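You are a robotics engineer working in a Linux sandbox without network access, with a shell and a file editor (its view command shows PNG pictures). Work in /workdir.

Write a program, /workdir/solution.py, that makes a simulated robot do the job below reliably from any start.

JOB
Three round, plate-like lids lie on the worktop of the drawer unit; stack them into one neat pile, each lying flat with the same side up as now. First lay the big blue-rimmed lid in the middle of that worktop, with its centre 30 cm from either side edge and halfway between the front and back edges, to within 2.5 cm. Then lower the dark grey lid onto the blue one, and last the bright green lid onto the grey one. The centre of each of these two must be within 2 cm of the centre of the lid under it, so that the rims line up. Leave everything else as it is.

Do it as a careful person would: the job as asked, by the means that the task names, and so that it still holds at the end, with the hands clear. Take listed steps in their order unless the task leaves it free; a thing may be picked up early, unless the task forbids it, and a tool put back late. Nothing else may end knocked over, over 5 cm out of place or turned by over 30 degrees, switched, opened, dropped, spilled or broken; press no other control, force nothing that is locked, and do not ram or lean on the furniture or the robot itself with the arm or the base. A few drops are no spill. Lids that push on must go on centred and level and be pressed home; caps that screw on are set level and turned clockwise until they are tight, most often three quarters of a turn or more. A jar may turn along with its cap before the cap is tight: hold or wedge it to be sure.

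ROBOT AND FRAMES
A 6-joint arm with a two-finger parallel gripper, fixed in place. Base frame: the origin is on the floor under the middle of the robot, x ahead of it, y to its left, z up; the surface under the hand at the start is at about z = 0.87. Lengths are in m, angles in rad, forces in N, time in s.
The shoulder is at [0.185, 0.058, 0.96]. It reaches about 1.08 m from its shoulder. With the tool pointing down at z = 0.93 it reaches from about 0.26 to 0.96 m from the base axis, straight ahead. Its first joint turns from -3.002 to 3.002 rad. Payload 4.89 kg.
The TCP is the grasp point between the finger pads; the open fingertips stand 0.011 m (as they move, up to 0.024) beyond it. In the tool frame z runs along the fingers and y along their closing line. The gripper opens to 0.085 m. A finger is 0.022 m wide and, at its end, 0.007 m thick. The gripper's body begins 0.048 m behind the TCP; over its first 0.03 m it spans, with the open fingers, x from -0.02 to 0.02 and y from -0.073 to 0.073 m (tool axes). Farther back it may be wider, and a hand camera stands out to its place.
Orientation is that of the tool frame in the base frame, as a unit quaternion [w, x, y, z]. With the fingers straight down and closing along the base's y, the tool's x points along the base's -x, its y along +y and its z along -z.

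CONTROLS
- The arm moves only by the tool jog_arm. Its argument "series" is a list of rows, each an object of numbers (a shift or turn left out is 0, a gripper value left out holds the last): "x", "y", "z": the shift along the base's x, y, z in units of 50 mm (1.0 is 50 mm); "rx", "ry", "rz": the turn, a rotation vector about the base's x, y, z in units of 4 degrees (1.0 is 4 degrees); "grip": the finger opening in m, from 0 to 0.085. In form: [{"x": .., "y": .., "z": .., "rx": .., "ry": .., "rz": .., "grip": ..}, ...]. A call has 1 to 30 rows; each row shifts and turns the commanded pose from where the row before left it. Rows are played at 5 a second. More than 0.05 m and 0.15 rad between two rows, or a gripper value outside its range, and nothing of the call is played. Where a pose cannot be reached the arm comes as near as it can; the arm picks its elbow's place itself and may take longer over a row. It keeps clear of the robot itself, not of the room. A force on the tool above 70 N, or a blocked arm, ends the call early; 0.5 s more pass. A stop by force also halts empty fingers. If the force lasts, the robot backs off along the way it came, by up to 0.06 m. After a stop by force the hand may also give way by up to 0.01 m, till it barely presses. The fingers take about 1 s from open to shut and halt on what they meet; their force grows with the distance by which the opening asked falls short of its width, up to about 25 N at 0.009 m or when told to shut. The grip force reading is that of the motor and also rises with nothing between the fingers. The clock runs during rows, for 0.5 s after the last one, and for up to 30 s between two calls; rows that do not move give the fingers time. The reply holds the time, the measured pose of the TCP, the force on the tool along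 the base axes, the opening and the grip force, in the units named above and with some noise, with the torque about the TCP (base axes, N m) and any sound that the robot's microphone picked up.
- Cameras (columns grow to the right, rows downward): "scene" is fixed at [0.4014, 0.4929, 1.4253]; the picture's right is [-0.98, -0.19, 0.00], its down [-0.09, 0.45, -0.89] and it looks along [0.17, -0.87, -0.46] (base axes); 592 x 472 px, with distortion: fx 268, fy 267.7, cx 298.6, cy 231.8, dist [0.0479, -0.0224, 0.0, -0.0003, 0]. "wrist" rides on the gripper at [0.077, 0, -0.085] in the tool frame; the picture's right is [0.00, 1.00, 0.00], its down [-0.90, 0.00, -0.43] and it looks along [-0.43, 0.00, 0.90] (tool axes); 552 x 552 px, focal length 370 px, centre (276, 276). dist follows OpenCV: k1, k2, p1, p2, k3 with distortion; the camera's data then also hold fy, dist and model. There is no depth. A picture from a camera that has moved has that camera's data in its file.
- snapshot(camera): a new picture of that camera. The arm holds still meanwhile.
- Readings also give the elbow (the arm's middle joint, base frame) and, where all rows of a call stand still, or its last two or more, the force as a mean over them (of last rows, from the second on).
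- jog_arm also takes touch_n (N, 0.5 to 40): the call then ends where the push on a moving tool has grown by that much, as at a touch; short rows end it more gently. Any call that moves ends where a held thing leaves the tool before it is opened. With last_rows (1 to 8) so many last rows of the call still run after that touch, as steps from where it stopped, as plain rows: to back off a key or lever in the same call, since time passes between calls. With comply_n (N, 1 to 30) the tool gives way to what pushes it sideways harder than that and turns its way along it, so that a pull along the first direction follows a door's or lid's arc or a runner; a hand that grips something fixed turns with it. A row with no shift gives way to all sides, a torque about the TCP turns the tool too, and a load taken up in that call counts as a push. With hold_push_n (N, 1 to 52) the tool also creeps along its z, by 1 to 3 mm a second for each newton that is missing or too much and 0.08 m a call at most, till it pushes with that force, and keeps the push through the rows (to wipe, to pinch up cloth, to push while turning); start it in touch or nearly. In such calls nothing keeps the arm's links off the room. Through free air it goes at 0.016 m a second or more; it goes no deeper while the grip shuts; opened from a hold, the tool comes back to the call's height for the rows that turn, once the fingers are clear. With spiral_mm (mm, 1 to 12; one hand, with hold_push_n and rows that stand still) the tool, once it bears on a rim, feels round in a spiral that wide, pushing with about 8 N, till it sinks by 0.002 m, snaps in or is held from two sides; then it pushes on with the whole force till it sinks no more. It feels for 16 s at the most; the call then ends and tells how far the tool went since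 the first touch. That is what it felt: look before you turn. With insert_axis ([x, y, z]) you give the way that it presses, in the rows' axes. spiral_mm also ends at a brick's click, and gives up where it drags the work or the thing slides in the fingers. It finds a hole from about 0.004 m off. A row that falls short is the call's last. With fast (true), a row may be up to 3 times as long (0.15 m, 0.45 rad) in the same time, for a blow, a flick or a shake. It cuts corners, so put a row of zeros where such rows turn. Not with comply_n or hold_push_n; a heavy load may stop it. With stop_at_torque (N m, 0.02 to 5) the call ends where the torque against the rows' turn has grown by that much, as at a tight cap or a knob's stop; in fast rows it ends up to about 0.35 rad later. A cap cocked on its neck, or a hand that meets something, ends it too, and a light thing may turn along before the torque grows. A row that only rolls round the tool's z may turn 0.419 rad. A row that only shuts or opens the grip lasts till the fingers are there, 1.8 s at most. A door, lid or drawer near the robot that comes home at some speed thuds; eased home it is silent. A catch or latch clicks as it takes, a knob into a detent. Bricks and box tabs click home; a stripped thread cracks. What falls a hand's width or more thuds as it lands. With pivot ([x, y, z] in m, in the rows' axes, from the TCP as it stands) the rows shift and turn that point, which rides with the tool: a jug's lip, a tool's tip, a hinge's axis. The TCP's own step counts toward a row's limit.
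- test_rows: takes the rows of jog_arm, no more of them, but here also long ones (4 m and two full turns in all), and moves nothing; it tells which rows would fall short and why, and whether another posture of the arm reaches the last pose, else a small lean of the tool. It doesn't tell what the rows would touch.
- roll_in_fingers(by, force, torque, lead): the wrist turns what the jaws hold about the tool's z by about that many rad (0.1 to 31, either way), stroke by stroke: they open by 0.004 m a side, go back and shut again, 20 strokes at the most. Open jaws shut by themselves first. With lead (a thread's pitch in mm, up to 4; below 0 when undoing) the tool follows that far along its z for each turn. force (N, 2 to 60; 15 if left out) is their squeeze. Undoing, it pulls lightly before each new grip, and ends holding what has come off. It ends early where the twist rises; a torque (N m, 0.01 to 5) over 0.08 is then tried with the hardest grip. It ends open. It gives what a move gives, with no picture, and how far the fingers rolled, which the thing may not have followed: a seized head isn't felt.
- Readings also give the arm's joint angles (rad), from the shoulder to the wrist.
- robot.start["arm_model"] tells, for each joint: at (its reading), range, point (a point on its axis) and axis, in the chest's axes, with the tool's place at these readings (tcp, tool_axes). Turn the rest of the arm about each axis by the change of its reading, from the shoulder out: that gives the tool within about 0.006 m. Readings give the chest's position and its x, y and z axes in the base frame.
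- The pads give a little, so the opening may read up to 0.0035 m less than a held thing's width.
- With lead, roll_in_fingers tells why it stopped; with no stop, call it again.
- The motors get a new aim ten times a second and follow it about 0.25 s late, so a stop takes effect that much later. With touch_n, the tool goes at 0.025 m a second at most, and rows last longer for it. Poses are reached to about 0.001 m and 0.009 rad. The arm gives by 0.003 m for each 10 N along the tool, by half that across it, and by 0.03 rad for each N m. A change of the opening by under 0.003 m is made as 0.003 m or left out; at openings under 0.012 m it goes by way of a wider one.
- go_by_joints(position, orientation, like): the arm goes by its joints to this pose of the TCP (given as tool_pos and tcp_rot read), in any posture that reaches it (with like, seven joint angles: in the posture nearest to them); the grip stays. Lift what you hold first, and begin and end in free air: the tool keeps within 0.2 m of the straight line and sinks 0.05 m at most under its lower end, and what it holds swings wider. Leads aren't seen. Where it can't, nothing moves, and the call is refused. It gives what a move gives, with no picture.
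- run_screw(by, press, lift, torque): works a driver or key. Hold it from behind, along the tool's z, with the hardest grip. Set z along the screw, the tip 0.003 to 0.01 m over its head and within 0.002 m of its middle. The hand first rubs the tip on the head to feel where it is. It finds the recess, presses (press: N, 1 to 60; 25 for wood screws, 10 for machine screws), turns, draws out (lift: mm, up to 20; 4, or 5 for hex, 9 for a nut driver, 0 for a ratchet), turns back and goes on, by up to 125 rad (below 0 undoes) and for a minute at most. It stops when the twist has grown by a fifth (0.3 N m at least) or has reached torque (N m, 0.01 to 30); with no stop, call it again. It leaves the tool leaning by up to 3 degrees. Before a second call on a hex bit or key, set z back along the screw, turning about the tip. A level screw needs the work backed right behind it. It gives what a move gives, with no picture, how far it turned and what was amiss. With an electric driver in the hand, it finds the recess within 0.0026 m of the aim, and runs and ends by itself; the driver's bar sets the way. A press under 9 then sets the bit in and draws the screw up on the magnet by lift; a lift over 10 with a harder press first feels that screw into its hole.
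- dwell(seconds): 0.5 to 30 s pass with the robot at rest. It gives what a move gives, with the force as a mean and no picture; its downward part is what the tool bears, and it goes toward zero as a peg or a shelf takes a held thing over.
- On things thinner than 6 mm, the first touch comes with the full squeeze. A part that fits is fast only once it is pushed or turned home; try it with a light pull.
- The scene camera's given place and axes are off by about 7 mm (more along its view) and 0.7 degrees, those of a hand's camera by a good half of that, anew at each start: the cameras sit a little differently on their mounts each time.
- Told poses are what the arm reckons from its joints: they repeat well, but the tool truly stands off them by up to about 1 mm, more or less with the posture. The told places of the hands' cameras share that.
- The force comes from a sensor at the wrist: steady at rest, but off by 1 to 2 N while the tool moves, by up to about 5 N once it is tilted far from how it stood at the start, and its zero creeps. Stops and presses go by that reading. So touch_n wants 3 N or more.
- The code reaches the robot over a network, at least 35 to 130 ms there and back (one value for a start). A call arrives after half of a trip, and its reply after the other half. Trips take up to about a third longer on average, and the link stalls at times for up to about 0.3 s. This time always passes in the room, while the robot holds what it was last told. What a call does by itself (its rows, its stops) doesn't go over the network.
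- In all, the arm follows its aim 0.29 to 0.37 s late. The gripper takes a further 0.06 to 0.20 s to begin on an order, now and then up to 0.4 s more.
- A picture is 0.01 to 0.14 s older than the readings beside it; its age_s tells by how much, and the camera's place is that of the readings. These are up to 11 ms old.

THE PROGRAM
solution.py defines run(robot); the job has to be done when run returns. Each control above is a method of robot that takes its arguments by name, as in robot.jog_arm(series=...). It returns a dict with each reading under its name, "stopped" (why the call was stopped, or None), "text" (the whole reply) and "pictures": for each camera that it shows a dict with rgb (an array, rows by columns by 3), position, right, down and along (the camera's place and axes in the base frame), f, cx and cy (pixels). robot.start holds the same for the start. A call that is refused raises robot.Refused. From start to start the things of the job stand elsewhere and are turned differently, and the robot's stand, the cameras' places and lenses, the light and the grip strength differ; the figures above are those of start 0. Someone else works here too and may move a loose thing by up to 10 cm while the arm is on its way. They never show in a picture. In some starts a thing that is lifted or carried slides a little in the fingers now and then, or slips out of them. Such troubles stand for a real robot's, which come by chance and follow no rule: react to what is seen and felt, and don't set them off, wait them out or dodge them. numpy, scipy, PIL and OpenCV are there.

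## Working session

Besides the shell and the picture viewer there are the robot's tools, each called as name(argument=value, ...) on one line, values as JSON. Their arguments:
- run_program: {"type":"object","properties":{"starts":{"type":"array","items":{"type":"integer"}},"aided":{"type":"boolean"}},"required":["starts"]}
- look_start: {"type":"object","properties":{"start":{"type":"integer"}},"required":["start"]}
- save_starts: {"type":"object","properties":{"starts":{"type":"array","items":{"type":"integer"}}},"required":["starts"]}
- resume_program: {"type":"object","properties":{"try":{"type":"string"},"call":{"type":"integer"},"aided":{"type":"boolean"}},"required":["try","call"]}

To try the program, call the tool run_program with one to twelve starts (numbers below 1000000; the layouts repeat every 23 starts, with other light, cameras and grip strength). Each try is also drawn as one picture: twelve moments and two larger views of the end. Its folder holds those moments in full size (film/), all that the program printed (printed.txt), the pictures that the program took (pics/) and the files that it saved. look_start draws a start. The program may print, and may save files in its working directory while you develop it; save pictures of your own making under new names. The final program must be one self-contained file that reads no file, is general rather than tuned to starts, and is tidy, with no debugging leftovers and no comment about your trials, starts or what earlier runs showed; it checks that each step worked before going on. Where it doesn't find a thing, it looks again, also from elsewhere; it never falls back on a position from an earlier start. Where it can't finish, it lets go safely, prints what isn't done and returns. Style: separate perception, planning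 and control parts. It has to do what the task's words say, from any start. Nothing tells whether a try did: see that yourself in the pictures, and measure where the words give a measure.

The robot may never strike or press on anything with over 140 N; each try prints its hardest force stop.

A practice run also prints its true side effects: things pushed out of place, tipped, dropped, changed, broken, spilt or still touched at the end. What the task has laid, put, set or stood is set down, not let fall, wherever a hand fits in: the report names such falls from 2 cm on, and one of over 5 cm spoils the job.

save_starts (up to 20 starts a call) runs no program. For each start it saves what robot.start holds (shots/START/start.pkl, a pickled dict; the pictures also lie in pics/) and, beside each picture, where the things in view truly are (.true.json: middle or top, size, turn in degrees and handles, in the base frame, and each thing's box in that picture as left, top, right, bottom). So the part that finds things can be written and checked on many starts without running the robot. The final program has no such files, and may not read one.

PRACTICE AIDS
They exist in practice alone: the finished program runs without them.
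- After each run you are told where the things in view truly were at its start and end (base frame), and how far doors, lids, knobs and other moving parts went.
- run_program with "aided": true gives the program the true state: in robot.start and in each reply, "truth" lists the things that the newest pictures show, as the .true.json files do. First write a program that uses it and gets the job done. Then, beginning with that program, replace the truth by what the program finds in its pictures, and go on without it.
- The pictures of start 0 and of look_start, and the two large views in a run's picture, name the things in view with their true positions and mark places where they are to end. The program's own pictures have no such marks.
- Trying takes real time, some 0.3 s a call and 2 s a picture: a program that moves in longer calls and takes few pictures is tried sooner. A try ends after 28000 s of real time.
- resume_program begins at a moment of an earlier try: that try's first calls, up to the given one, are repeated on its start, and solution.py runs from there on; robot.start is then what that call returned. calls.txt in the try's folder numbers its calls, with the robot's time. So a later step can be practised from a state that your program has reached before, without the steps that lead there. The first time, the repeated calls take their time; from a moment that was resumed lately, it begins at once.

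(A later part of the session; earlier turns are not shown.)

run_program(starts=[6,9,10,12,21,0,1,2,3,4,7,8], aided=true)

```text
start 6: the program ran to its end; ended at 284 s after 177 calls; force stops 0; side effects: none; picture: runs/014_start6/film.png
truly, at the start (base frame, m): container lid middle [0.42, -0.22, 0.876], turned 90.0 degrees; supply unit worktop top [0.598, -0.38, 0.87], turned -90.0 degrees; container lid middle [0.39, -0.56, 0.876], turned 90.0 degrees; container lid middle [0.71, -0.17, 0.876], turned 90.0 degrees; top supply unit drawer middle [0.532, -0.38, 0.744], slid to 0.0 (shut 0.0, open 0.445)
truly, at the end (base frame, m): container lid middle [0.603, -0.379, 0.876], turned 89.0 degrees; supply unit worktop top [0.598, -0.38, 0.87], turned -90.0 degrees; container lid middle [0.609, -0.379, 0.889], turned 90.0 degrees; container lid middle [0.615, -0.375, 0.902], turned 90.0 degrees; top supply unit drawer middle [0.532, -0.38, 0.744], slid to 0.0 (shut 0.0, open 0.445); empty roll core middle [0.8, -0.64, 0.898], turned 90.0 degrees
truly, parts that move: top supply unit drawer slides from 0 (shut) to 445 (open) mm: 0 at the start, 0 to 0 on the way, 0 at the end; second supply unit drawer slides from 0 (shut) to 445 (open) mm: 0 at the start, 0 to 0 on the way, 0 at the end; cardboard box left flap turns from -90 (shut) to 60 (open) degrees: 7 at the start, 7 to 7 on the way, 7 at the end; third supply unit drawer slides from 0 (shut) to 445 (open) mm: 0 at the start, 0 to 0 on the way, 0 at the end
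slide: grey | slide: blue | lay: blue | slide: grey | lay: grey | slide: green | lay: green | blue 5 mm | grey 7 mm | green 5 mm

start 9: the program ran to its end; ended at 285 s after 176 calls; force stops 0; side effects: none; picture: runs/014_start9/film.png
truly, at the start (base frame, m): container lid middle [0.495, -0.22, 0.876], turned 90.0 degrees; supply unit worktop top [0.598, -0.38, 0.87], turned -90.0 degrees; container lid middle [0.465, -0.56, 0.876], turned 90.0 degrees; container lid middle [0.785, -0.17, 0.876], turned 90.0 degrees
truly, at the end (base frame, m): container lid middle [0.595, -0.385, 0.876], turned 89.0 degrees; supply unit worktop top [0.598, -0.38, 0.87], turned -90.0 degrees; container lid middle [0.597, -0.383, 0.889], turned 90.0 degrees; container lid middle [0.602, -0.38, 0.902], turned 90.0 degrees; top supply unit drawer middle [0.532, -0.38, 0.744], slid to 0.0 (shut 0.0, open 0.445); empty roll core middle [0.875, -0.64, 0.898], turned 90.0 degrees
truly, parts that move: top supply unit drawer slides from 0 (shut) to 445 (open) mm: 0 at the start, 0 to 0 on the way, 0 at the end; cardboard box left flap turns from -90 (shut) to 60 (open) degrees: 7 at the start, 7 to 7 on the way, 7 at the end; second supply unit drawer slides from 0 (shut) to 445 (open) mm: 0 at the start, 0 to 0 on the way, 0 at the end; third supply unit drawer slides from 0 (shut) to 445 (open) mm: 0 at the start, 0 to 0 on the way, 0 at the end
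slide: grey | slide: blue | lay: blue | slide: grey | setback: stopped in row 3: held thing left tool; commanded pose is now measured one | lay: grey | slide: green | lay: green | blue 7 mm | grey 6 mm | green 2 mm

start 10: the program ran to its end; ended at 600 s after 441 calls; force stops 0; side effects: none; picture: runs/014_start10/film.png
truly, at the start (base frame, m): container lid middle [0.374, -0.22, 0.876], turned 90.0 degrees; supply unit worktop top [0.548, -0.38, 0.87], turned -90.0 degrees; container lid middle [0.344, -0.56, 0.876], turned 90.0 degrees; container lid middle [0.664, -0.17, 0.876], turned 90.0 degrees
truly, at the end (base frame, m): container lid middle [0.556, -0.385, 0.876], turned 90.0 degrees; supply unit worktop top [0.548, -0.38, 0.87], turned -90.0 degrees; container lid middle [0.553, -0.388, 0.889], turned 90.0 degrees; container lid middle [0.561, -0.388, 0.902], turned 90.0 degrees; top supply unit drawer middle [0.482, -0.38, 0.744], slid to 0.0 (shut 0.0, open 0.445); empty roll core middle [0.754, -0.64, 0.898], turned 90.0 degrees
truly, parts that move: top supply unit drawer slides from 0 (shut) to 445 (open) mm: 0 at the start, 0 to 0 on the way, 0 at the end; second supply unit drawer slides from 0 (shut) to 445 (open) mm: 0 at the start, 0 to 0 on the way, 0 at the end; cardboard box left flap turns from -90 (shut) to 60 (open) degrees: 7 at the start, 7 to 7 on the way, 7 at the end; third supply unit drawer slides from 0 (shut) to 445 (open) mm: 0 at the start, 0 to 0 on the way, 0 at the end
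slide: grey | slide: blue | slide: blue | slide: blue | slide: blue | slide: blue | lay: blue | slide: blue | slide: grey | slide: grey | slide: grey | lay: grey | push: grey | slide: green | setback: green is not where it was | slide: green | setback: green is not where it was | slide: green | slide: green | slide: green | lay: green | push: green | push: grey | push: green | blue 10 mm | grey 4 mm | green 6 mm

start 12: the program ran to its end; ended at 522 s after 414 calls; force stops 0; side effects: none; picture: runs/014_start12/film.png
truly, at the start (base frame, m): container lid middle [0.436, -0.22, 0.876], turned 90.0 degrees; supply unit worktop top [0.548, -0.38, 0.87], turned -90.0 degrees; container lid middle [0.406, -0.56, 0.876], turned 90.0 degrees; container lid middle [0.726, -0.17, 0.876], turned 90.0 degrees
truly, at the end (base frame, m): container lid middle [0.549, -0.38, 0.876], turned 89.0 degrees; supply unit worktop top [0.548, -0.38, 0.87], turned -90.0 degrees; container lid middle [0.513, -0.622, 0.876], turned 90.0 degrees; container lid middle [0.726, -0.17, 0.876], turned 90.0 degrees; empty roll core middle [0.816, -0.64, 0.898], turned 90.0 degrees
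truly, parts that move: top supply unit drawer slides from 0 (shut) to 445 (open) mm: 0 at the start, 0 to 0 on the way, 0 at the end
slide: grey | slide: blue | lay: blue | slide: grey | setback: grey is not centred under fingers | slide: grey | setback: grey is not centred under fingers | slide: grey | setback: grey is not centred under fingers | slide: grey | setback: grey is not centred under fingers | slide: grey | setback: grey is not centred under fingers | slide: grey | setback: grey is not centred under fingers | slide: grey | setback: grey is not centred under fingers | slide: grey | setback: grey is not centred under fingers | slide: grey | setback: grey is not centred under fingers | slide: grey | setback: grey is not centred under fingers | slide: grey | setback: grey is not centred under fingers | slide: grey | setback: grey is not centred under fingers | slide: grey | setback: grey is not centred under fingers | slide: grey | setback: grey is not centred under fingers | slide: grey | setback: grey is not centred under fingers | slide: grey | setback: grey is not centred under fingers | slide: grey | setback: grey is not centred under fingers | slide: grey | setback: grey is not centred under fingers | slide: grey | setback: grey is not centred under fingers | not done: too many setbacks | blue 0 mm | grey is NOT in place, 247 mm | green is NOT in place, 503 mm

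start 21: the program ran to its end; ended at 522 s after 360 calls; force stops 15, the hardest at 70 N; side effects: none; picture: runs/014_start21/film.png
truly, at the start (base frame, m): container lid middle [0.41, -0.197, 0.876], turned 90.0 degrees; supply unit worktop top [0.548, -0.38, 0.87], turned -90.0 degrees; container lid middle [0.38, -0.537, 0.876], turned 90.0 degrees; container lid middle [0.7, -0.147, 0.876], turned 90.0 degrees; top supply unit drawer middle [0.482, -0.38, 0.744], slid to 0.0 (shut 0.0, open 0.445)
truly, at the end (base frame, m): container lid middle [0.729, -0.306, 0.876], turned 77.0 degrees; supply unit worktop top [0.548, -0.38, 0.87], turned -90.0 degrees; container lid middle [0.73, -0.31, 0.889], turned 75.0 degrees; container lid middle [0.523, -0.349, 0.876], turned 111.0 degrees; top supply unit drawer middle [0.482, -0.38, 0.744], slid to 0.0 (shut 0.0, open 0.445); empty roll core middle [0.79, -0.617, 0.898], turned 90.0 degrees
truly, parts that move: top supply unit drawer slides from 0 (shut) to 445 (open) mm: 0 at the start, 0 to 0 on the way, 0 at the end; second supply unit drawer slides from 0 (shut) to 445 (open) mm: 0 at the start, 0 to 0 on the way, 0 at the end; cardboard box left flap turns from -90 (shut) to 60 (open) degrees: 7 at the start, 7 to 7 on the way, 7 at the end; third supply unit drawer slides from 0 (shut) to 445 (open) mm: 0 at the start, 0 to 0 on the way, 0 at the end
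slide: grey | slide: blue | lay: blue | slide: grey | lay: grey | slide: green | lay: green | push: blue | setback: stopped in row 10: force on tool passed its limit at 70 N (readings are from afte | push: blue | setback: stopped in row 10: force on tool passed its limit at 70 N (readings are from afte | push: blue | setback: stopped in row 10: force on tool passed its limit at 70 N (readings are from afte | push: blue | setback: stopped in row 10: force on tool passed its limit at 70 N (readings are from afte | push: blue | setback: stopped in row 10: force on tool passed its limit at 70 N (readings are from afte | push: blue | setback: stopped in row 10: force on tool passed its limit at 70 N (readings are from afte | push: blue | setback: stopped in row 10: force on tool passed its limit at 70 N (readings are from afte | push: blue | setback: stopped in row 10: force on tool passed its limit at 70 N (readings are from afte | push: blue | setback: stopped in row 10: force on tool passed its limit at 70 N (readings are from afte | push: blue | setback: stopped in row 10: force on tool passed its limit at 70 N (readings are from afte | push: blue | setback: stopped in row 10: force on tool passed its limit at 70 N (readings are from afte | push: blue | setback: stopped in row 10: force on tool passed its limit at 70 N (readings are from afte | push: blue | setback: stopped in row 10: force on tool passed its limit at 70 N (readings are from afte | push: blue | setback: stopped in row 10: force on tool passed its limit at 70 N (readings are from afte | push: blue | setback: stopped in row 10: force on tool passed its limit at 70 N (readings are from afte | not done: too many setbacks | blue is NOT in place, 197 mm | grey 2 mm | green is NOT in place, 211 mm

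start 0: the program ran to its end; ended at 304 s after 177 calls; force stops 0; side effects: none; picture: runs/014_start0/film.png
truly, at the start (base frame, m): container lid middle [0.483, -0.27, 0.876], turned 90.0 degrees; supply unit worktop top [0.598, -0.43, 0.87], turned -90.0 degrees; container lid middle [0.453, -0.61, 0.876], turned 90.0 degrees; container lid middle [0.773, -0.22, 0.876], turned 90.0 degrees
truly, at the end (base frame, m): container lid middle [0.601, -0.427, 0.876], turned 90.0 degrees; supply unit worktop top [0.598, -0.43, 0.87], turned -90.0 degrees; container lid middle [0.604, -0.428, 0.889], turned 90.0 degrees; container lid middle [0.605, -0.427, 0.902], turned 90.0 degrees; top supply unit drawer middle [0.532, -0.43, 0.744], slid to 0.0 (shut 0.0, open 0.445); empty roll core middle [0.863, -0.69, 0.898], turned 90.0 degrees
truly, parts that move: top supply unit drawer slides from 0 (shut) to 445 (open) mm: 0 at the start, 0 to 0 on the way, 0 at the end; cardboard box left flap turns from -90 (shut) to 60 (open) degrees: 7 at the start, 7 to 7 on the way, 7 at the end; second supply unit drawer slides from 0 (shut) to 445 (open) mm: 0 at the start, 0 to 0 on the way, 0 at the end; third supply unit drawer slides from 0 (shut) to 445 (open) mm: 0 at the start, 0 to 0 on the way, 0 at the end
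slide: grey | slide: blue | lay: blue | slide: grey | lay: grey | slide: green | lay: green | blue 4 mm | grey 2 mm | green 0 mm

start 1: the program ran to its end; ended at 333 s after 212 calls; force stops 0; side effects: none; picture: runs/014_start1/film.png
truly, at the start (base frame, m): container lid middle [0.49, -0.27, 0.876], turned 90.0 degrees; supply unit worktop top [0.598, -0.43, 0.87], turned -90.0 degrees; container lid middle [0.46, -0.61, 0.876], turned 90.0 degrees; container lid middle [0.78, -0.22, 0.876], turned 90.0 degrees
truly, at the end (base frame, m): container lid middle [0.599, -0.429, 0.876], turned 90.0 degrees; supply unit worktop top [0.598, -0.43, 0.87], turned -90.0 degrees; container lid middle [0.604, -0.428, 0.889], turned 90.0 degrees; container lid middle [0.599, -0.432, 0.902], turned 91.0 degrees; top supply unit drawer middle [0.532, -0.43, 0.744], slid to 0.0 (shut 0.0, open 0.445); empty roll core middle [0.87, -0.69, 0.898], turned 90.0 degrees
truly, parts that move: top supply unit drawer slides from 0 (shut) to 445 (open) mm: 0 at the start, 0 to 0 on the way, 0 at the end; cardboard box left flap turns from -90 (shut) to 60 (open) degrees: 7 at the start, 7 to 7 on the way, 7 at the end; second supply unit drawer slides from 0 (shut) to 445 (open) mm: 0 at the start, 0 to 0 on the way, 0 at the end; third supply unit drawer slides from 0 (shut) to 445 (open) mm: 0 at the start, 0 to 0 on the way, 0 at the end
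slide: grey | slide: blue | lay: blue | slide: grey | lay: grey | slide: green | lay: green | push: green | push: green | blue 1 mm | grey 4 mm | green 7 mm

start 2: the program ran to its end; ended at 314 s after 198 calls; force stops 0; side effects: none; picture: runs/014_start2/film.png
truly, at the start (base frame, m): container lid middle [0.445, -0.27, 0.876], turned 90.0 degrees; supply unit worktop top [0.548, -0.43, 0.87], turned -90.0 degrees; container lid middle [0.415, -0.61, 0.876], turned 90.0 degrees; container lid middle [0.735, -0.22, 0.876], turned 90.0 degrees
truly, at the end (base frame, m): container lid middle [0.549, -0.432, 0.876], turned 90.0 degrees; supply unit worktop top [0.548, -0.43, 0.87], turned -90.0 degrees; container lid middle [0.549, -0.431, 0.889], turned 90.0 degrees; container lid middle [0.551, -0.43, 0.902], turned 90.0 degrees; top supply unit drawer middle [0.482, -0.43, 0.744], slid to 0.0 (shut 0.0, open 0.445); empty roll core middle [0.825, -0.69, 0.898], turned 90.0 degrees
truly, parts that move: top supply unit drawer slides from 0 (shut) to 445 (open) mm: 0 at the start, 0 to 0 on the way, 0 at the end; second supply unit drawer slides from 0 (shut) to 445 (open) mm: 0 at the start, 0 to 0 on the way, 0 at the end; third supply unit drawer slides from 0 (shut) to 445 (open) mm: 0 at the start, 0 to 0 on the way, 0 at the end
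slide: grey | slide: blue | lay: blue | slide: blue | slide: grey | lay: grey | slide: green | lay: green | blue 2 mm | grey 4 mm | green 2 mm

start 3: the program ran to its end; ended at 302 s after 177 calls; force stops 0; side effects: none; picture: runs/014_start3/film.png
truly, at the start (base frame, m): container lid middle [0.406, -0.27, 0.876], turned 90.0 degrees; supply unit worktop top [0.598, -0.43, 0.87], turned -90.0 degrees; container lid middle [0.376, -0.61, 0.876], turned 90.0 degrees; container lid middle [0.696, -0.22, 0.876], turned 90.0 degrees
truly, at the end (base frame, m): container lid middle [0.599, -0.43, 0.876], turned 90.0 degrees; supply unit worktop top [0.598, -0.43, 0.87], turned -90.0 degrees; container lid middle [0.6, -0.431, 0.889], turned 90.0 degrees; container lid middle [0.6, -0.431, 0.902], turned 90.0 degrees; top supply unit drawer middle [0.532, -0.43, 0.744], slid to 0.0 (shut 0.0, open 0.445); empty roll core middle [0.786, -0.69, 0.898], turned 90.0 degrees
truly, parts that move: top supply unit drawer slides from 0 (shut) to 445 (open) mm: 0 at the start, 0 to 0 on the way, 0 at the end; second supply unit drawer slides from 0 (shut) to 445 (open) mm: 0 at the start, 0 to 0 on the way, 0 at the end; third supply unit drawer slides from 0 (shut) to 445 (open) mm: 0 at the start, 0 to 0 on the way, 0 at the end
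slide: grey | slide: blue | lay: blue | slide: grey | lay: grey | slide: green | lay: green | blue 1 mm | grey 2 mm | green 2 mm

start 4: the program ran to its end; ended at 292 s after 194 calls; force stops 0; side effects: none; picture: runs/014_start4/film.png
truly, at the start (base frame, m): container lid middle [0.495, -0.27, 0.876], turned 90.0 degrees; supply unit worktop top [0.598, -0.43, 0.87], turned -90.0 degrees; container lid middle [0.465, -0.61, 0.876], turned 90.0 degrees; container lid middle [0.785, -0.22, 0.876], turned 90.0 degrees
truly, at the end (base frame, m): container lid middle [0.598, -0.429, 0.876], turned 94.0 degrees; supply unit worktop top [0.598, -0.43, 0.87], turned -90.0 degrees; container lid middle [0.6, -0.43, 0.889], turned 90.0 degrees; container lid middle [0.605, -0.426, 0.902], turned 90.0 degrees; top supply unit drawer middle [0.532, -0.43, 0.744], slid to 0.0 (shut 0.0, open 0.445); empty roll core middle [0.875, -0.69, 0.898], turned 90.0 degrees
truly, parts that move: top supply unit drawer slides from 0 (shut) to 445 (open) mm: 0 at the start, 0 to 0 on the way, 0 at the end; cardboard box left flap turns from -90 (shut) to 60 (open) degrees: 7 at the start, 7 to 7 on the way, 7 at the end; second supply unit drawer slides from 0 (shut) to 445 (open) mm: 0 at the start, 0 to 0 on the way, 0 at the end; third supply unit drawer slides from 0 (shut) to 445 (open) mm: 0 at the start, 0 to 0 on the way, 0 at the end
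slide: grey | slide: blue | lay: blue | slide: blue | slide: grey | lay: grey | slide: green | lay: green | blue 1 mm | grey 4 mm | green 3 mm

start 7: the program ran to its end; ended at 297 s after 177 calls; force stops 0; side effects: none; picture: runs/014_start7/film.png
truly, at the start (base frame, m): container lid middle [0.534, -0.27, 0.876], turned 90.0 degrees; supply unit worktop top [0.648, -0.43, 0.87], turned -90.0 degrees; container lid middle [0.504, -0.61, 0.876], turned 90.0 degrees; container lid middle [0.824, -0.22, 0.876], turned 90.0 degrees
truly, at the end (base frame, m): container lid middle [0.653, -0.426, 0.876], turned 90.0 degrees; supply unit worktop top [0.648, -0.43, 0.87], turned -90.0 degrees; container lid middle [0.66, -0.424, 0.889], turned 89.0 degrees; container lid middle [0.665, -0.422, 0.902], turned 89.0 degrees; top supply unit drawer middle [0.582, -0.43, 0.744], slid to 0.0 (shut 0.0, open 0.445); empty roll core middle [0.914, -0.69, 0.898], turned 90.0 degrees
truly, parts that move: top supply unit drawer slides from 0 (shut) to 445 (open) mm: 0 at the start, 0 to 0 on the way, 0 at the end; cardboard box left flap turns from -90 (shut) to 60 (open) degrees: 7 at the start, 7 to 7 on the way, 7 at the end; second supply unit drawer slides from 0 (shut) to 445 (open) mm: 0 at the start, 0 to 0 on the way, 0 at the end; third supply unit drawer slides from 0 (shut) to 445 (open) mm: 0 at the start, 0 to 0 on the way, 0 at the end
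slide: grey | slide: blue | lay: blue | slide: grey | lay: grey | slide: green | lay: green | blue 7 mm | grey 7 mm | green 5 mm

start 8: the program ran to its end; ended at 285 s after 177 calls; force stops 0; side effects: none; picture: runs/014_start8/film.png
truly, at the start (base frame, m): container lid middle [0.415, -0.27, 0.876], turned 90.0 degrees; supply unit worktop top [0.598, -0.43, 0.87], turned -90.0 degrees; container lid middle [0.385, -0.61, 0.876], turned 90.0 degrees; container lid middle [0.705, -0.22, 0.876], turned 90.0 degrees; top supply unit drawer middle [0.532, -0.43, 0.744], slid to 0.0 (shut 0.0, open 0.445)
truly, at the end (base frame, m): container lid middle [0.6, -0.429, 0.876], turned 90.0 degrees; supply unit worktop top [0.598, -0.43, 0.87], turned -90.0 degrees; container lid middle [0.602, -0.43, 0.889], turned 90.0 degrees; container lid middle [0.604, -0.429, 0.902], turned 90.0 degrees; top supply unit drawer middle [0.532, -0.43, 0.744], slid to 0.0 (shut 0.0, open 0.445); empty roll core middle [0.795, -0.69, 0.898], turned 90.0 degrees
truly, parts that move: top supply unit drawer slides from 0 (shut) to 445 (open) mm: 0 at the start, 0 to 0 on the way, 0 at the end; second supply unit drawer slides from 0 (shut) to 445 (open) mm: 0 at the start, 0 to 0 on the way, 0 at the end; cardboard box left flap turns from -90 (shut) to 60 (open) degrees: 7 at the start, 7 to 7 on the way, 7 at the end; third supply unit drawer slides from 0 (shut) to 445 (open) mm: 0 at the start, 0 to 0 on the way, 0 at the end
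slide: grey | slide: blue | lay: blue | slide: grey | lay: grey | slide: green | lay: green | blue 2 mm | grey 3 mm | green 1 mm
```

```bash
cd /workdir; L=runs/014_start21/log.txt; grep -v "^   \." $L | cut -c1-230 | head -32; n=$(grep -n "^lay: green" $L | cut -d: -f1); sed -n "$n,$((n+32))p" $L | cut -c1-260
```

```text
  worktop [ 0.549 -0.379] 0.0028 mount [-0.002 -0.001 -0.004 -0.006  0.005 -0.007] t 21.5
  pick side -0.05
  survey t 54.5 z 0.8700 blue[ 0.41  -0.195]L0s0.96 grey[ 0.379 -0.537]L0s0.89 green[ 0.703 -0.144]L0s0.91 clutter 81 [ 0.809 -0.619] [0.41, -0.197, 0.876]t0 [0.38, -0.537, 0.876]t0 [0.7, -0.147, 0.876]t0
slide: grey lid
  confirm [ 0.379 -0.536] 0.88
  survey t 80.3 z 0.8704 blue[ 0.409 -0.195]L0s0.96 grey[ 0.517 -0.621]L0s0.78 green[ 0.702 -0.144]L0s0.91 clutter 81 [ 0.809 -0.619] [0.41, -0.197, 0.876]t0 [0.516, -0.619, 0.876]t0 [0.7, -0.147, 0.876]t0
slide: blue lid
  confirm [ 0.409 -0.196] 0.86
  survey t 107.2 z 0.8708 blue[ 0.313 -0.426]L0s1.00 grey[ 0.516 -0.621]L0s0.78 green[ 0.702 -0.143]L0s0.91 clutter 81 [ 0.809 -0.619] [0.314, -0.427, 0.876]t0 [0.516, -0.619, 0.876]t0 [0.7, -0.147, 0.876]t0
lay: blue lid
  confirm [ 0.313 -0.426] 0.88
  survey t 148.8 z 0.8708 blue[ 0.549 -0.375]L0s1.00 grey[ 0.516 -0.621]L0s0.78 green[ 0.701 -0.144]L0s0.89 clutter 81 [ 0.809 -0.619] [0.549, -0.375, 0.876]t0 [0.516, -0.619, 0.876]t0 [0.7, -0.147, 0.876]t0
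slide: grey lid
  confirm [ 0.514 -0.618] 0.82
  survey t 178.9 z 0.8708 blue[ 0.549 -0.375]L0s1.00 grey[ 0.295 -0.433]L0s0.98 green[ 0.701 -0.144]L0s0.88 clutter 81 [ 0.809 -0.619] [0.549, -0.375, 0.876]t0 [0.296, -0.434, 0.876]t0 [0.7, -0.147, 0.876]t0
lay: grey lid
  confirm [ 0.295 -0.433] 0.91
  survey t 221.0 z 0.8708 blue[ 0.549 -0.375]L0s1.00 grey[ 0.548 -0.376]L1s0.95 green[ 0.701 -0.144]L0s0.96 clutter 82 [ 0.809 -0.619] [0.549, -0.375, 0.876]t0 [0.55, -0.377, 0.889]t0 [0.7, -0.147, 0.876]t0
slide: green lid
  confirm [ 0.698 -0.145] 1.0
  survey t 257.0 z 0.8708 blue[ 0.549 -0.374]L0s1.00 grey[ 0.548 -0.376]L1s0.93 green[ 0.292 -0.427]L0s1.00 clutter 82 [ 0.809 -0.619] [0.549, -0.375, 0.876]t0 [0.55, -0.377, 0.889]t0 [0.294, -0.428, 0.876]t0
lay: green lid
  confirm [ 0.292 -0.428] 1.0
  survey t 299.7 z 0.8708 blue[ 0.731 -0.304]L0s0.84 grey[ 0.729 -0.306]L1s0.82 green[ 0.523 -0.348]L0s1.00 clutter 81 [ 0.809 -0.619] [0.729, -0.306, 0.876]t0 [0.73, -0.31, 0.889]t0 [0.523, -0.349, 0.876]t0
push: blue lid
setback: stopped in row 10: the force on the tool passed its limit at 70 N (the readings are from after the stop); the commanded pose is now the measured one
  survey t 314.8 z 0.8708 blue[ 0.731 -0.304]L0s0.84 grey[ 0.73  -0.306]L1s0.83 green[ 0.523 -0.348]L0s1.00 clutter 81 [ 0.809 -0.619] [0.729, -0.306, 0.876]t0 [0.73, -0.31, 0.889]t0 [0.523, -0.349, 0.876]t0
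push: blue lid
setback: stopped in row 10: the force on the tool passed its limit at 70 N (the readings are from after the stop); the commanded pose is now the measured one
  survey t 329.7 z 0.8708 blue[ 0.731 -0.304]L0s0.82 grey[ 0.729 -0.306]L1s0.86 green[ 0.523 -0.348]L0s1.00 clutter 81 [ 0.809 -0.619] [0.729, -0.306, 0.876]t0 [0.73, -0.31, 0.889]t0 [0.523, -0.349, 0.876]t0
push: blue lid
setback: stopped in row 10: the force on the tool passed its limit at 70 N (the readings are from after the stop); the commanded pose is now the measured one
lay: green lid
   . 259.7 [ 0.293 -0.428  1.022] 0.0851 [0.1, 0.3, 0.5]  [0.549, -0.375, 0.876]t0 [0.55, -0.377, 0.889]t0 [0.294, -0.428, 0.876]t0
  confirm [ 0.292 -0.428] 1.0
   . 261.4 [ 0.293 -0.428  1.021] 0.0504 [0.3, 0.1, 0.1]  [0.549, -0.375, 0.876]t0 [0.55, -0.377, 0.889]t0 [0.294, -0.428, 0.876]t0
   . 264.3 [ 0.177 -0.508  0.997] 0.0504 [0.9, 2.2, 1.2]  [0.549, -0.375, 0.876]t0 [0.55, -0.377, 0.889]t0 [0.294, -0.428, 0.876]t0
   . 266.5 [ 0.178 -0.508  0.877] 0.0504 [0.0, 3.3, 0.7]  [0.549, -0.375, 0.876]t0 [0.55, -0.377, 0.889]t0 [0.294, -0.428, 0.876]t0
   . 269.4 [ 0.222 -0.476  0.877] 0.0504 [-0.1, 3.7, 0.4]  [0.549, -0.375, 0.876]t0 [0.55, -0.377, 0.889]t0 [0.294, -0.428, 0.876]t0
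   . 271.2 [ 0.222 -0.476  0.877] 0.0123 [0.0, 3.7, 2.8]  [0.549, -0.375, 0.876]t0 [0.55, -0.377, 0.889]t0 [0.294, -0.428, 0.877]t0
   . 274.1 [ 0.271 -0.467  0.938] 0.0129 [0.0, 3.6, 0.4]  [0.549, -0.375, 0.876]t0 [0.55, -0.377, 0.889]t0 [0.338, -0.42, 0.908]t20
   . 277.7 [ 0.48  -0.422  0.939] 0.0123 [-9.4, 0.8, 4.5]  [0.73, -0.313, 0.877]t0 [0.73, -0.316, 0.89]t0 [0.529, -0.357, 0.909]t20
   . 279.1 [ 0.485 -0.422  0.934] 0.0123 [-9.0, 0.7, 4.8]  [0.729, -0.307, 0.876]t0 [0.73, -0.31, 0.889]t0 [0.527, -0.352, 0.907]t18
   . 282.3 [ 0.485 -0.422  0.934] 0.0395 [0.5, 3.8, 1.1]  [0.729, -0.306, 0.876]t0 [0.73, -0.31, 0.889]t0 [0.525, -0.354, 0.899]t15
   . 285.0 [ 0.489 -0.417  0.934] 0.0395 [0.5, 2.1, 0.3]  [0.729, -0.306, 0.876]t0 [0.73, -0.31, 0.889]t0 [0.525, -0.352, 0.903]t17
   . 288.8 [ 0.452 -0.443  0.934] 0.0395 [0.5, 2.2, 0.7]  [0.729, -0.306, 0.876]t0 [0.73, -0.31, 0.889]t0 [0.523, -0.349, 0.876]t0
   . 289.9 [ 0.452 -0.443  1.001] 0.0395 [0.6, 2.5, -0.1]  [0.729, -0.306, 0.876]t0 [0.73, -0.31, 0.889]t0 [0.523, -0.349, 0.876]t0
   . 291.5 [ 0.452 -0.443  1.001] 0.0851 [0.4, 2.2, -0.1]  [0.729, -0.306, 0.876]t0 [0.73, -0.31, 0.889]t0 [0.523, -0.349, 0.876]t0
   . 294.8 [ 0.308 -0.249  1.221] 0.0851 [0.2, 0.1, 0.2]  [0.729, -0.306, 0.876]t0 [0.73, -0.31, 0.889]t0 [0.523, -0.349, 0.876]t0
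   . 297.1 [ 0.31  -0.51   1.221] 0.0851 [-0.3, 0.3, -0.1]  [0.729, -0.306, 0.876]t0 [0.73, -0.31, 0.889]t0 [0.523, -0.349, 0.876]t0
   . 299.7 [ 0.529 -0.38   1.071] 0.0851 [-0.3, 0.4, -0.4]  [0.729, -0.306, 0.876]t0 [0.73, -0.31, 0.889]t0 [0.523, -0.349, 0.876]t0
  survey t 299.7 z 0.8708 blue[ 0.731 -0.304]L0s0.84 grey[ 0.729 -0.306]L1s0.82 green[ 0.523 -0.348]L0s1.00 clutter 81 [ 0.809 -0.619] [0.729, -0.306, 0.876]t0 [0.73, -0.31, 0.889]t0 [0.523, -0.349, 0.876]t0
push: blue lid
   . 301.9 [ 0.529 -0.38   1.071] 0.0504 [-0.4, 0.6, -0.1]  [0.729, -0.306, 0.876]t0 [0.73, -0.31, 0.889]t0 [0.523, -0.349, 0.876]t0
   . 304.4 [ 0.795 -0.277  1.012] 0.0504 [0.2, -1.0, 0.3] stopped in row 10: the force on the tool passed its limit at 70 N (the readings are from after the stop); the commanded  [0.729, -0.306, 0.876]t0 [0.73, -0.31, 0.889]t0 [0.523, -0.349, 0.876]t0
setback: stopped in row 10: the force on the tool passed its limit at 70 N (the readings are from after the stop); the commanded pose is now the measured one
   . 306.3 [ 0.795 -0.277  1.012] 0.0851 [-0.7, 0.3, 0.2]  [0.729, -0.306, 0.876]t0 [0.73, -0.31, 0.889]t0 [0.523, -0.349, 0.876]t0
   . 310.0 [ 0.309 -0.248  1.221] 0.0851 [0.2, -0.2, 0.1]  [0.729, -0.306, 0.876]t0 [0.73, -0.31, 0.889]t0 [0.523, -0.349, 0.876]t0
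   . 312.3 [ 0.309 -0.511  1.22 ] 0.0851 [0.1, 0.2, 0.0]  [0.729, -0.306, 0.876]t0 [0.73, -0.31, 0.889]t0 [0.523, -0.349, 0.876]t0
   . 314.8 [ 0.529 -0.378  1.071] 0.0851 [-0.5, 0.1, 0.8]  [0.729, -0.306, 0.876]t0 [0.73, -0.31, 0.889]t0 [0.523, -0.349, 0.876]t0
  survey t 314.8 z 0.8708 blue[ 0.731 -0.304]L0s0.84 grey[ 0.73  -0.306]L1s0.83 green[ 0.523 -0.348]L0s1.00 clutter 81 [ 0.809 -0.619] [0.729, -0.306, 0.876]t0 [0.73, -0.31, 0.889]t0 [0.523, -0.349, 0.876]t0
push: blue lid
   . 316.9 [ 0.529 -0.378  1.071] 0.0504 [-0.5, 0.2, 0.5]  [0.729, -0.306, 0.876]t0 [0.73, -0.31, 0.889]t0 [0.523, -0.349, 0.876]t0
   . 319.5 [ 0.795 -0.277  1.012] 0.0504 [-0.4, -0.3, -0.3] stopped in row 10: the force on the tool passed its limit at 70 N (the readings are from after the stop); the commanded  [0.729, -0.306, 0.876]t0 [0.73, -0.31, 0.889]t0 [0.523, -0.349, 0.876]t0
setback: stopped in row 10: the force on the tool passed its limit at 70 N (the readings are from after the stop); the commanded pose is now the measured one
```

View /workdir/runs/014_start21/film.png

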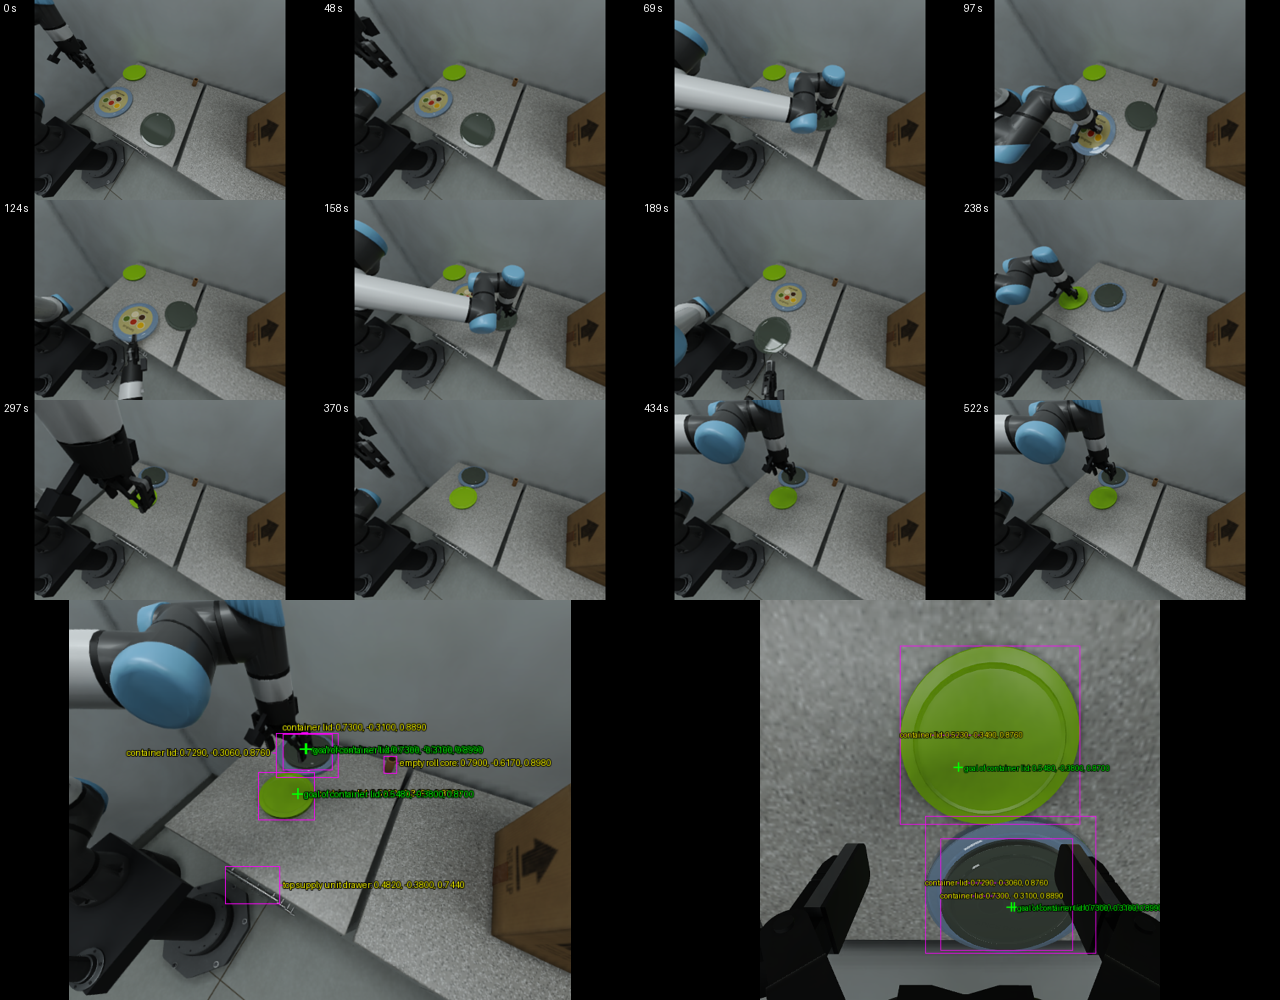

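```bash
cd /workdir; cat > dev/lays.py <<'EOF'
import sys,re,glob,numpy as np
for d in sorted(glob.glob(f'/workdir/runs/{sys.argv[1]}_start*'),key=lambda s:int(s.split('start')[1])):
    L=open(d+'/log.txt').read().split('\n')
    for i,l in enumerate(L):
        if l.startswith('lay:'):
            name=l.split()[1]; out=[]
            for m in L[i+1:]:
                if m.startswith('  survey') or m.startswith('setback'):
                    if m.startswith('setback'): out.append(m[:60])
                    break
                if not m.startswith('   .'): continue
                g=re.match(r'   \. (\S+) \[(.*?)\] (\S+) \[(.*?)\]',m); p=np.array(g[2].split(),float); gap=float(g[3])
                T=[(np.array(eval(a)),int(b)) for a,b in re.findall(r'(\[[-0-9., ]+\])t(\d+)',m)]
                if gap<0.02 and T:
                    c,t=min(T,key=lambda c:np.linalg.norm(c[0]-p)-c[1]*0.01)
                    out.append(f'g{gap*1000:.1f} t{t} d{1000*np.linalg.norm(c-p):.0f} z{c[2]:.3f}')
            print(d.split('start')[1],name,' | '.join(out))
EOF
python3 dev/lays.py 014
```

```text
0 blue g12.3 t0 d112 z0.877 | g12.9 t10 d111 z0.913 | g12.9 t10 d112 z0.914 | g12.9 t12 d112 z0.906
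0 grey g12.3 t0 d87 z0.877 | g12.9 t9 d87 z0.921 | g12.9 t9 d87 z0.920 | g12.9 t12 d87 z0.912
0 green g12.3 t0 d85 z0.877 | g12.9 t7 d85 z0.929 | g12.9 t7 d85 z0.927 | g12.9 t9 d84 z0.920
1 blue g12.6 t0 d112 z0.877 | g12.9 t11 d112 z0.912 | g12.9 t10 d112 z0.912 | g12.9 t13 d111 z0.905
1 grey g12.6 t0 d88 z0.877 | g12.9 t10 d88 z0.920 | g12.9 t9 d88 z0.920 | g12.9 t12 d87 z0.912
1 green g12.9 t1 d85 z0.877 | g12.9 t7 d85 z0.928 | g12.9 t7 d85 z0.928 | g12.9 t10 d84 z0.920
2 blue g12.7 t0 d112 z0.877 | g13.3 t11 d111 z0.911 | g12.7 t10 d111 z0.914 | g12.7 t13 d112 z0.905
2 grey g12.7 t1 d86 z0.877 | g12.7 t10 d85 z0.920 | g12.7 t10 d85 z0.920 | g12.7 t12 d86 z0.913
2 green g12.3 t0 d84 z0.877 | g12.7 t7 d84 z0.927 | g12.7 t7 d84 z0.928 | g12.7 t10 d84 z0.920
3 blue g12.8 t0 d111 z0.877 | g13.2 t11 d111 z0.912 | g13.2 t10 d112 z0.913 | g13.2 t13 d112 z0.906
3 grey g12.4 t0 d88 z0.877 | g12.4 t10 d89 z0.920 | g12.4 t10 d89 z0.920 | g12.4 t12 d89 z0.911
3 green g12.4 t0 d85 z0.877 | g12.4 t7 d86 z0.928 | g12.4 t7 d85 z0.928 | g12.4 t9 d86 z0.920
4 blue g12.9 t0 d112 z0.876 | g13.3 t11 d112 z0.911 | g12.5 t14 d112 z0.905 | g12.9 t13 d111 z0.904
4 grey g12.5 t0 d87 z0.877 | g12.9 t10 d87 z0.919 | g12.9 t9 d88 z0.920 | g12.9 t12 d87 z0.912
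4 green g12.5 t0 d86 z0.877 | g12.5 t7 d86 z0.926 | g12.5 t7 d86 z0.927 | g12.5 t9 d86 z0.920
6 blue g12.4 t0 d113 z0.877 | g12.9 t10 d113 z0.912 | g12.9 t10 d112 z0.913 | g12.9 t12 d113 z0.906
6 grey g12.4 t0 d90 z0.877 | g12.4 t10 d89 z0.920 | g12.4 t10 d90 z0.920 | g12.4 t13 d89 z0.911
6 green g12.4 t0 d87 z0.877 | g12.4 t7 d86 z0.928 | g12.4 t7 d87 z0.927 | g12.4 t9 d87 z0.920
7 blue g12.8 t0 d110 z0.877 | g12.8 t11 d111 z0.911 | g12.8 t10 d110 z0.913 | g12.8 t13 d110 z0.906
7 grey g12.4 t0 d89 z0.877 | g12.4 t10 d89 z0.920 | g12.4 t11 d91 z0.917 | g12.4 t13 d91 z0.910
7 green g12.4 t0 d84 z0.877 | g12.8 t7 d84 z0.927 | g12.8 t6 d85 z0.928 | g12.8 t10 d84 z0.919
8 blue g12.4 t0 d113 z0.877 | g12.4 t11 d113 z0.912 | g12.4 t10 d113 z0.912 | g12.4 t13 d113 z0.906
8 grey g12.4 t0 d89 z0.877 | g12.4 t10 d89 z0.920 | g12.4 t10 d90 z0.919 | g12.4 t12 d89 z0.912
8 green g12.4 t0 d86 z0.877 | g12.4 t7 d86 z0.927 | g12.4 t7 d87 z0.927 | g12.4 t10 d86 z0.919
9 blue g12.4 t0 d113 z0.877 | g12.7 t11 d112 z0.911 | g12.7 t10 d111 z0.913 | g12.7 t12 d112 z0.906
9 grey g12.4 t0 d89 z0.877 | g12.4 t10 d89 z0.918 | g12.4 t10 d89 z0.919 | g12.4 t12 d88 z0.911
9 green g12.4 t0 d85 z0.877 | g12.4 t7 d86 z0.928 | g12.4 t7 d87 z0.928 | g12.4 t10 d87 z0.919
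10 blue g12.4 t0 d112 z0.877 | g12.4 t10 d111 z0.912 | g12.4 t10 d113 z0.912 | g12.4 t13 d112 z0.906
10 grey g12.4 t0 d89 z0.877 | g12.4 t9 d89 z0.920 | g12.4 t9 d89 z0.920 | g12.4 t12 d88 z0.912
10 green g12.4 t0 d86 z0.877 | g12.4 t7 d85 z0.928 | g12.4 t7 d86 z0.927 | g12.4 t10 d86 z0.919
12 blue g12.3 t0 d109 z0.876 | g12.7 t11 d109 z0.912 | g13.3 t10 d110 z0.914 | g13.3 t12 d110 z0.907
21 blue g12.3 t0 d113 z0.877 | g12.3 t11 d113 z0.910 | g12.3 t14 d112 z0.906 | g12.3 t13 d112 z0.904
21 grey g12.3 t0 d87 z0.877 | g12.3 t10 d87 z0.919 | g12.3 t10 d87 z0.920 | g12.3 t13 d87 z0.911
21 green g12.3 t0 d87 z0.877 | g12.9 t20 d87 z0.908 | g12.3 t20 d87 z0.909 | g12.3 t18 d86 z0.907
```

```bash
cd /workdir; grep -v "^   \." runs/014_start10/log.txt | cut -c1-215; cat shots/21/pics/*wrist.true.json | head -c 900
```

```text
  worktop [ 0.552 -0.381] -0.0028 mount [ 0.006 -0.013  0.004 -0.022 -0.012  0.008] t 21.8
  pick side -0.05
  survey t 55.1 z 0.8700 blue[ 0.378 -0.218]L0s0.94 grey[ 0.345 -0.56 ]L0s0.80 green[ 0.663 -0.17 ]L1s0.85 clutter 126 [ 0.799 -0.652] [0.374, -0.22, 0.876]t0 [0.344, -0.56, 0.876]t0 [0.664, -0.17, 0.876]t0
slide: grey lid
  confirm [ 0.341 -0.557] 0.88
  survey t 81.4 z 0.8705 blue[ 0.378 -0.218]L0s0.94 grey[ 0.524 -0.626]L0s0.94 green[ 0.675 -0.169]L0s0.69 clutter 127 [ 0.8   -0.652] [0.374, -0.22, 0.876]t0 [0.518, -0.624, 0.876]t0 [0.664, -0.17, 0.876]t0
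slide: blue lid
  confirm [ 0.371 -0.218] 0.87
  survey t 107.7 z 0.8707 blue[ 0.321 -0.42 ]L0s1.00 grey[ 0.524 -0.626]L0s0.94 green[ 0.675 -0.169]L0s0.66 clutter 127 [ 0.8   -0.652] [0.319, -0.421, 0.876]t0 [0.518, -0.624, 0.876]t0 [0.664, -0.17, 0.876]t0
slide: blue lid
  confirm [ 0.316 -0.419] 0.89
  survey t 129.7 z 0.8706 blue[ 0.32  -0.426]L0s1.00 grey[ 0.525 -0.626]L0s0.93 green[ 0.675 -0.169]L0s0.65 clutter 125 [ 0.799 -0.652] [0.318, -0.427, 0.876]t0 [0.518, -0.624, 0.876]t0 [0.664, -0.17, 0.876]t0
slide: blue lid
  confirm [ 0.315 -0.425] 0.88
  survey t 151.0 z 0.8707 blue[ 0.32  -0.429]L0s1.00 grey[ 0.524 -0.626]L0s0.93 green[ 0.675 -0.169]L0s0.71 clutter 126 [ 0.8   -0.652] [0.318, -0.43, 0.876]t0 [0.518, -0.624, 0.876]t0 [0.664, -0.17, 0.876]t0
slide: blue lid
  confirm [ 0.315 -0.428] 0.88
  survey t 172.5 z 0.8706 blue[ 0.32 -0.43]L0s1.00 grey[ 0.525 -0.626]L0s0.95 green[ 0.675 -0.169]L0s0.74 clutter 125 [ 0.799 -0.652] [0.318, -0.431, 0.876]t0 [0.518, -0.624, 0.876]t0 [0.664, -0.17, 0.876]t0
slide: blue lid
  confirm [ 0.315 -0.428] 0.87
  survey t 193.9 z 0.8707 blue[ 0.32  -0.431]L0s1.00 grey[ 0.524 -0.626]L0s0.93 green[ 0.675 -0.169]L0s0.72 clutter 128 [ 0.799 -0.652] [0.318, -0.432, 0.876]t0 [0.518, -0.624, 0.876]t0 [0.664, -0.17, 0.876]t0
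lay: blue lid
  confirm [ 0.315 -0.43 ] 0.89
  survey t 234.8 z 0.8707 blue[ 0.561 -0.387]L0s0.93 grey[ 0.524 -0.626]L0s0.93 green[ 0.674 -0.169]L0s0.71 clutter 126 [ 0.8   -0.652] [0.556, -0.387, 0.876]t0 [0.518, -0.624, 0.876]t0 [0.664, -0.17, 0.876]t0
slide: blue lid
  confirm [ 0.553 -0.384] 0.85
  survey t 255.4 z 0.8707 blue[ 0.561 -0.386]L0s0.92 grey[ 0.525 -0.626]L0s0.93 green[ 0.675 -0.169]L0s0.68 clutter 127 [ 0.8   -0.652] [0.556, -0.386, 0.876]t0 [0.518, -0.624, 0.876]t0 [0.664, -0.17, 0.876]t0
slide: grey lid
  confirm [ 0.515 -0.621] 0.83
  survey t 285.1 z 0.8707 blue[ 0.561 -0.386]L0s0.93 grey[ 0.301 -0.435]L0s0.98 green[ 0.675 -0.169]L0s0.68 clutter 127 [ 0.799 -0.652] [0.556, -0.386, 0.876]t0 [0.3, -0.436, 0.876]t0 [0.664, -0.17, 0.876]t0
slide: grey lid
  confirm [ 0.296 -0.433] 0.92
  survey t 306.5 z 0.8707 blue[ 0.56  -0.386]L0s0.90 grey[ 0.299 -0.433]L0s0.98 green[ 0.674 -0.169]L0s0.66 clutter 127 [ 0.8   -0.652] [0.556, -0.386, 0.876]t0 [0.299, -0.435, 0.876]t0 [0.664, -0.17, 0.876]t0
slide: grey lid
  confirm [ 0.295 -0.432] 0.92
  survey t 327.8 z 0.8707 blue[ 0.561 -0.386]L0s0.93 grey[ 0.299 -0.432]L0s0.99 green[ 0.675 -0.169]L0s0.71 clutter 127 [ 0.8   -0.652] [0.556, -0.386, 0.876]t0 [0.298, -0.434, 0.876]t0 [0.664, -0.17, 0.876]t0
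lay: grey lid
  confirm [ 0.294 -0.431] 0.92
  survey t 369.3 z 0.8707 blue[ 0.561 -0.386]L0s0.97 grey[ 0.565 -0.396]L1s1.00 green[ 0.675 -0.169]L0s0.75 clutter 126 [ 0.8   -0.652] [0.556, -0.386, 0.876]t0 [0.559, -0.396, 0.889]t0 [0.664, -0.17, 0.876]t0
push: grey lid
  survey t 392.1 z 0.8707 blue[ 0.56  -0.386]L0s0.93 grey[ 0.563 -0.39 ]L1s0.96 green[ 0.675 -0.169]L0s0.71 clutter 126 [ 0.799 -0.652] [0.556, -0.385, 0.876]t0 [0.557, -0.389, 0.889]t0 [0.664, -0.17, 0.876]t0
slide: green lid
setback: the green lid is not where it was
  survey t 402.9 z 0.8707 blue[ 0.56  -0.385]L0s0.93 grey[ 0.563 -0.39 ]L1s0.95 green[ 0.675 -0.169]L0s0.72 clutter 127 [ 0.8   -0.652] [0.556, -0.385, 0.876]t0 [0.557, -0.389, 0.889]t0 [0.664, -0.17, 0.876]t0
slide: green lid
setback: the green lid is not where it was
  survey t 413.5 z 0.8707 blue[ 0.56  -0.386]L0s0.92 grey[ 0.563 -0.39 ]L1s0.96 green[ 0.674 -0.169]L0s0.73 clutter 125 [ 0.799 -0.652] [0.556, -0.385, 0.876]t0 [0.557, -0.389, 0.889]t0 [0.664, -0.17, 0.876]t0
slide: green lid
  confirm [ 0.66  -0.167] 1.0
  survey t 448.6 z 0.8707 blue[ 0.56  -0.385]L0s0.92 grey[ 0.563 -0.389]L1s0.99 green[ 0.299 -0.431]L0s1.00 clutter 129 [ 0.799 -0.652] [0.556, -0.385, 0.876]t0 [0.557, -0.389, 0.889]t0 [0.298, -0.433, 0.876]t0
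slide: green lid
  confirm [ 0.294 -0.43 ] 1.0
  survey t 469.8 z 0.8707 blue[ 0.561 -0.386]L0s0.92 grey[ 0.564 -0.39 ]L1s0.93 green[ 0.298 -0.431]L0s1.00 clutter 127 [ 0.799 -0.652] [0.556, -0.385, 0.876]t0 [0.557, -0.389, 0.889]t0 [0.297, -0.432, 0.876]t0
slide: green lid
  confirm [ 0.293 -0.43 ] 1.0
  survey t 491.2 z 0.8707 blue[ 0.56  -0.385]L0s0.93 grey[ 0.563 -0.39 ]L1s0.97 green[ 0.298 -0.43 ]L0s1.00 clutter 126 [ 0.799 -0.652] [0.556, -0.385, 0.876]t0 [0.557, -0.389, 0.889]t0 [0.296, -0.432, 0.876]t0
lay: green lid
  confirm [ 0.293 -0.429] 1.0
  survey t 532.4 z 0.8707 blue[ 0.561 -0.385]L0s0.76 grey[ 0.564 -0.39 ]L1s0.39 green[ 0.57  -0.384]L2s1.00 clutter 125 [ 0.799 -0.652] [0.556, -0.385, 0.876]t0 [0.557, -0.389, 0.889]t0 [0.572, -0.386, 0.902]t0
push: green lid
  survey t 554.2 z 0.8707 blue[ 0.56  -0.385]L0s0.78 grey[ 0.56  -0.394]L1s0.37 green[ 0.571 -0.391]L2s0.99 clutter 129 [ 0.799 -0.652] [0.556, -0.385, 0.876]t0 [0.554, -0.393, 0.889]t0 [0.565, -0.391, 0.902]t0
push: grey lid
  survey t 577.7 z 0.8707 blue[ 0.561 -0.385]L0s0.78 grey[ 0.562 -0.389]L1s0.37 green[ 0.572 -0.385]L2s1.00 clutter 127 [ 0.8   -0.652] [0.556, -0.385, 0.876]t0 [0.555, -0.387, 0.889]t0 [0.566, -0.385, 0.902]t0
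push: green lid
  survey t 599.4 z 0.8707 blue[ 0.561 -0.385]L0s0.81 grey[ 0.561 -0.389]L1s0.36 green[ 0.567 -0.388]L2s0.99 clutter 127 [ 0.8   -0.652] [0.556, -0.385, 0.876]t0 [0.553, -0.388, 0.889]t0 [0.561, -0.388, 0.902]t0
the blue lid is in place, 10 mm from its aim
the grey lid is in place, 4 mm from its aim
the green lid is in place, 6 mm from its aim
{"time_s": 0.0, "things": [{"name": "container lid", "centre": [0.41, -0.197, 0.876], "size": [0.241, 0.239, 0.013], "yaw": 90.0, "tilt": 0, "foot_top_z": [0.87, 0.883], "box": [0, 0, 309, 313]}, {"name": "supply unit worktop", "top": [0.548, -0.38, 0.87], "size": [0.592, 0.56], "yaw": -90.0}, {"name": "container lid", "centre": [0.38, -0.537, 0.876], "size": [0.19, 0.189, 0.013], "yaw": 90.0, "tilt": 0, "foot_top_z": [0.87, 0.883]}, {"name": "container lid", "centre": [0.7, -0.147, 0.876], "size": [0.186, 0.185, 0.013], "yaw": 90.0, "tilt": 0, "foot_top_z": [0.87, 0.883], "box": [151, 372, 318, 499]}, {"name": "top supply unit drawer", "centre": [0.482, -0.38, 0.744], "handles": [[0.25, -0.38, 0.761]], "moves": "slides", "axis": [-1.0, 0.0, 0.0], "now": 0.0, "shut_open": [0.0, 0.445]}]}
```

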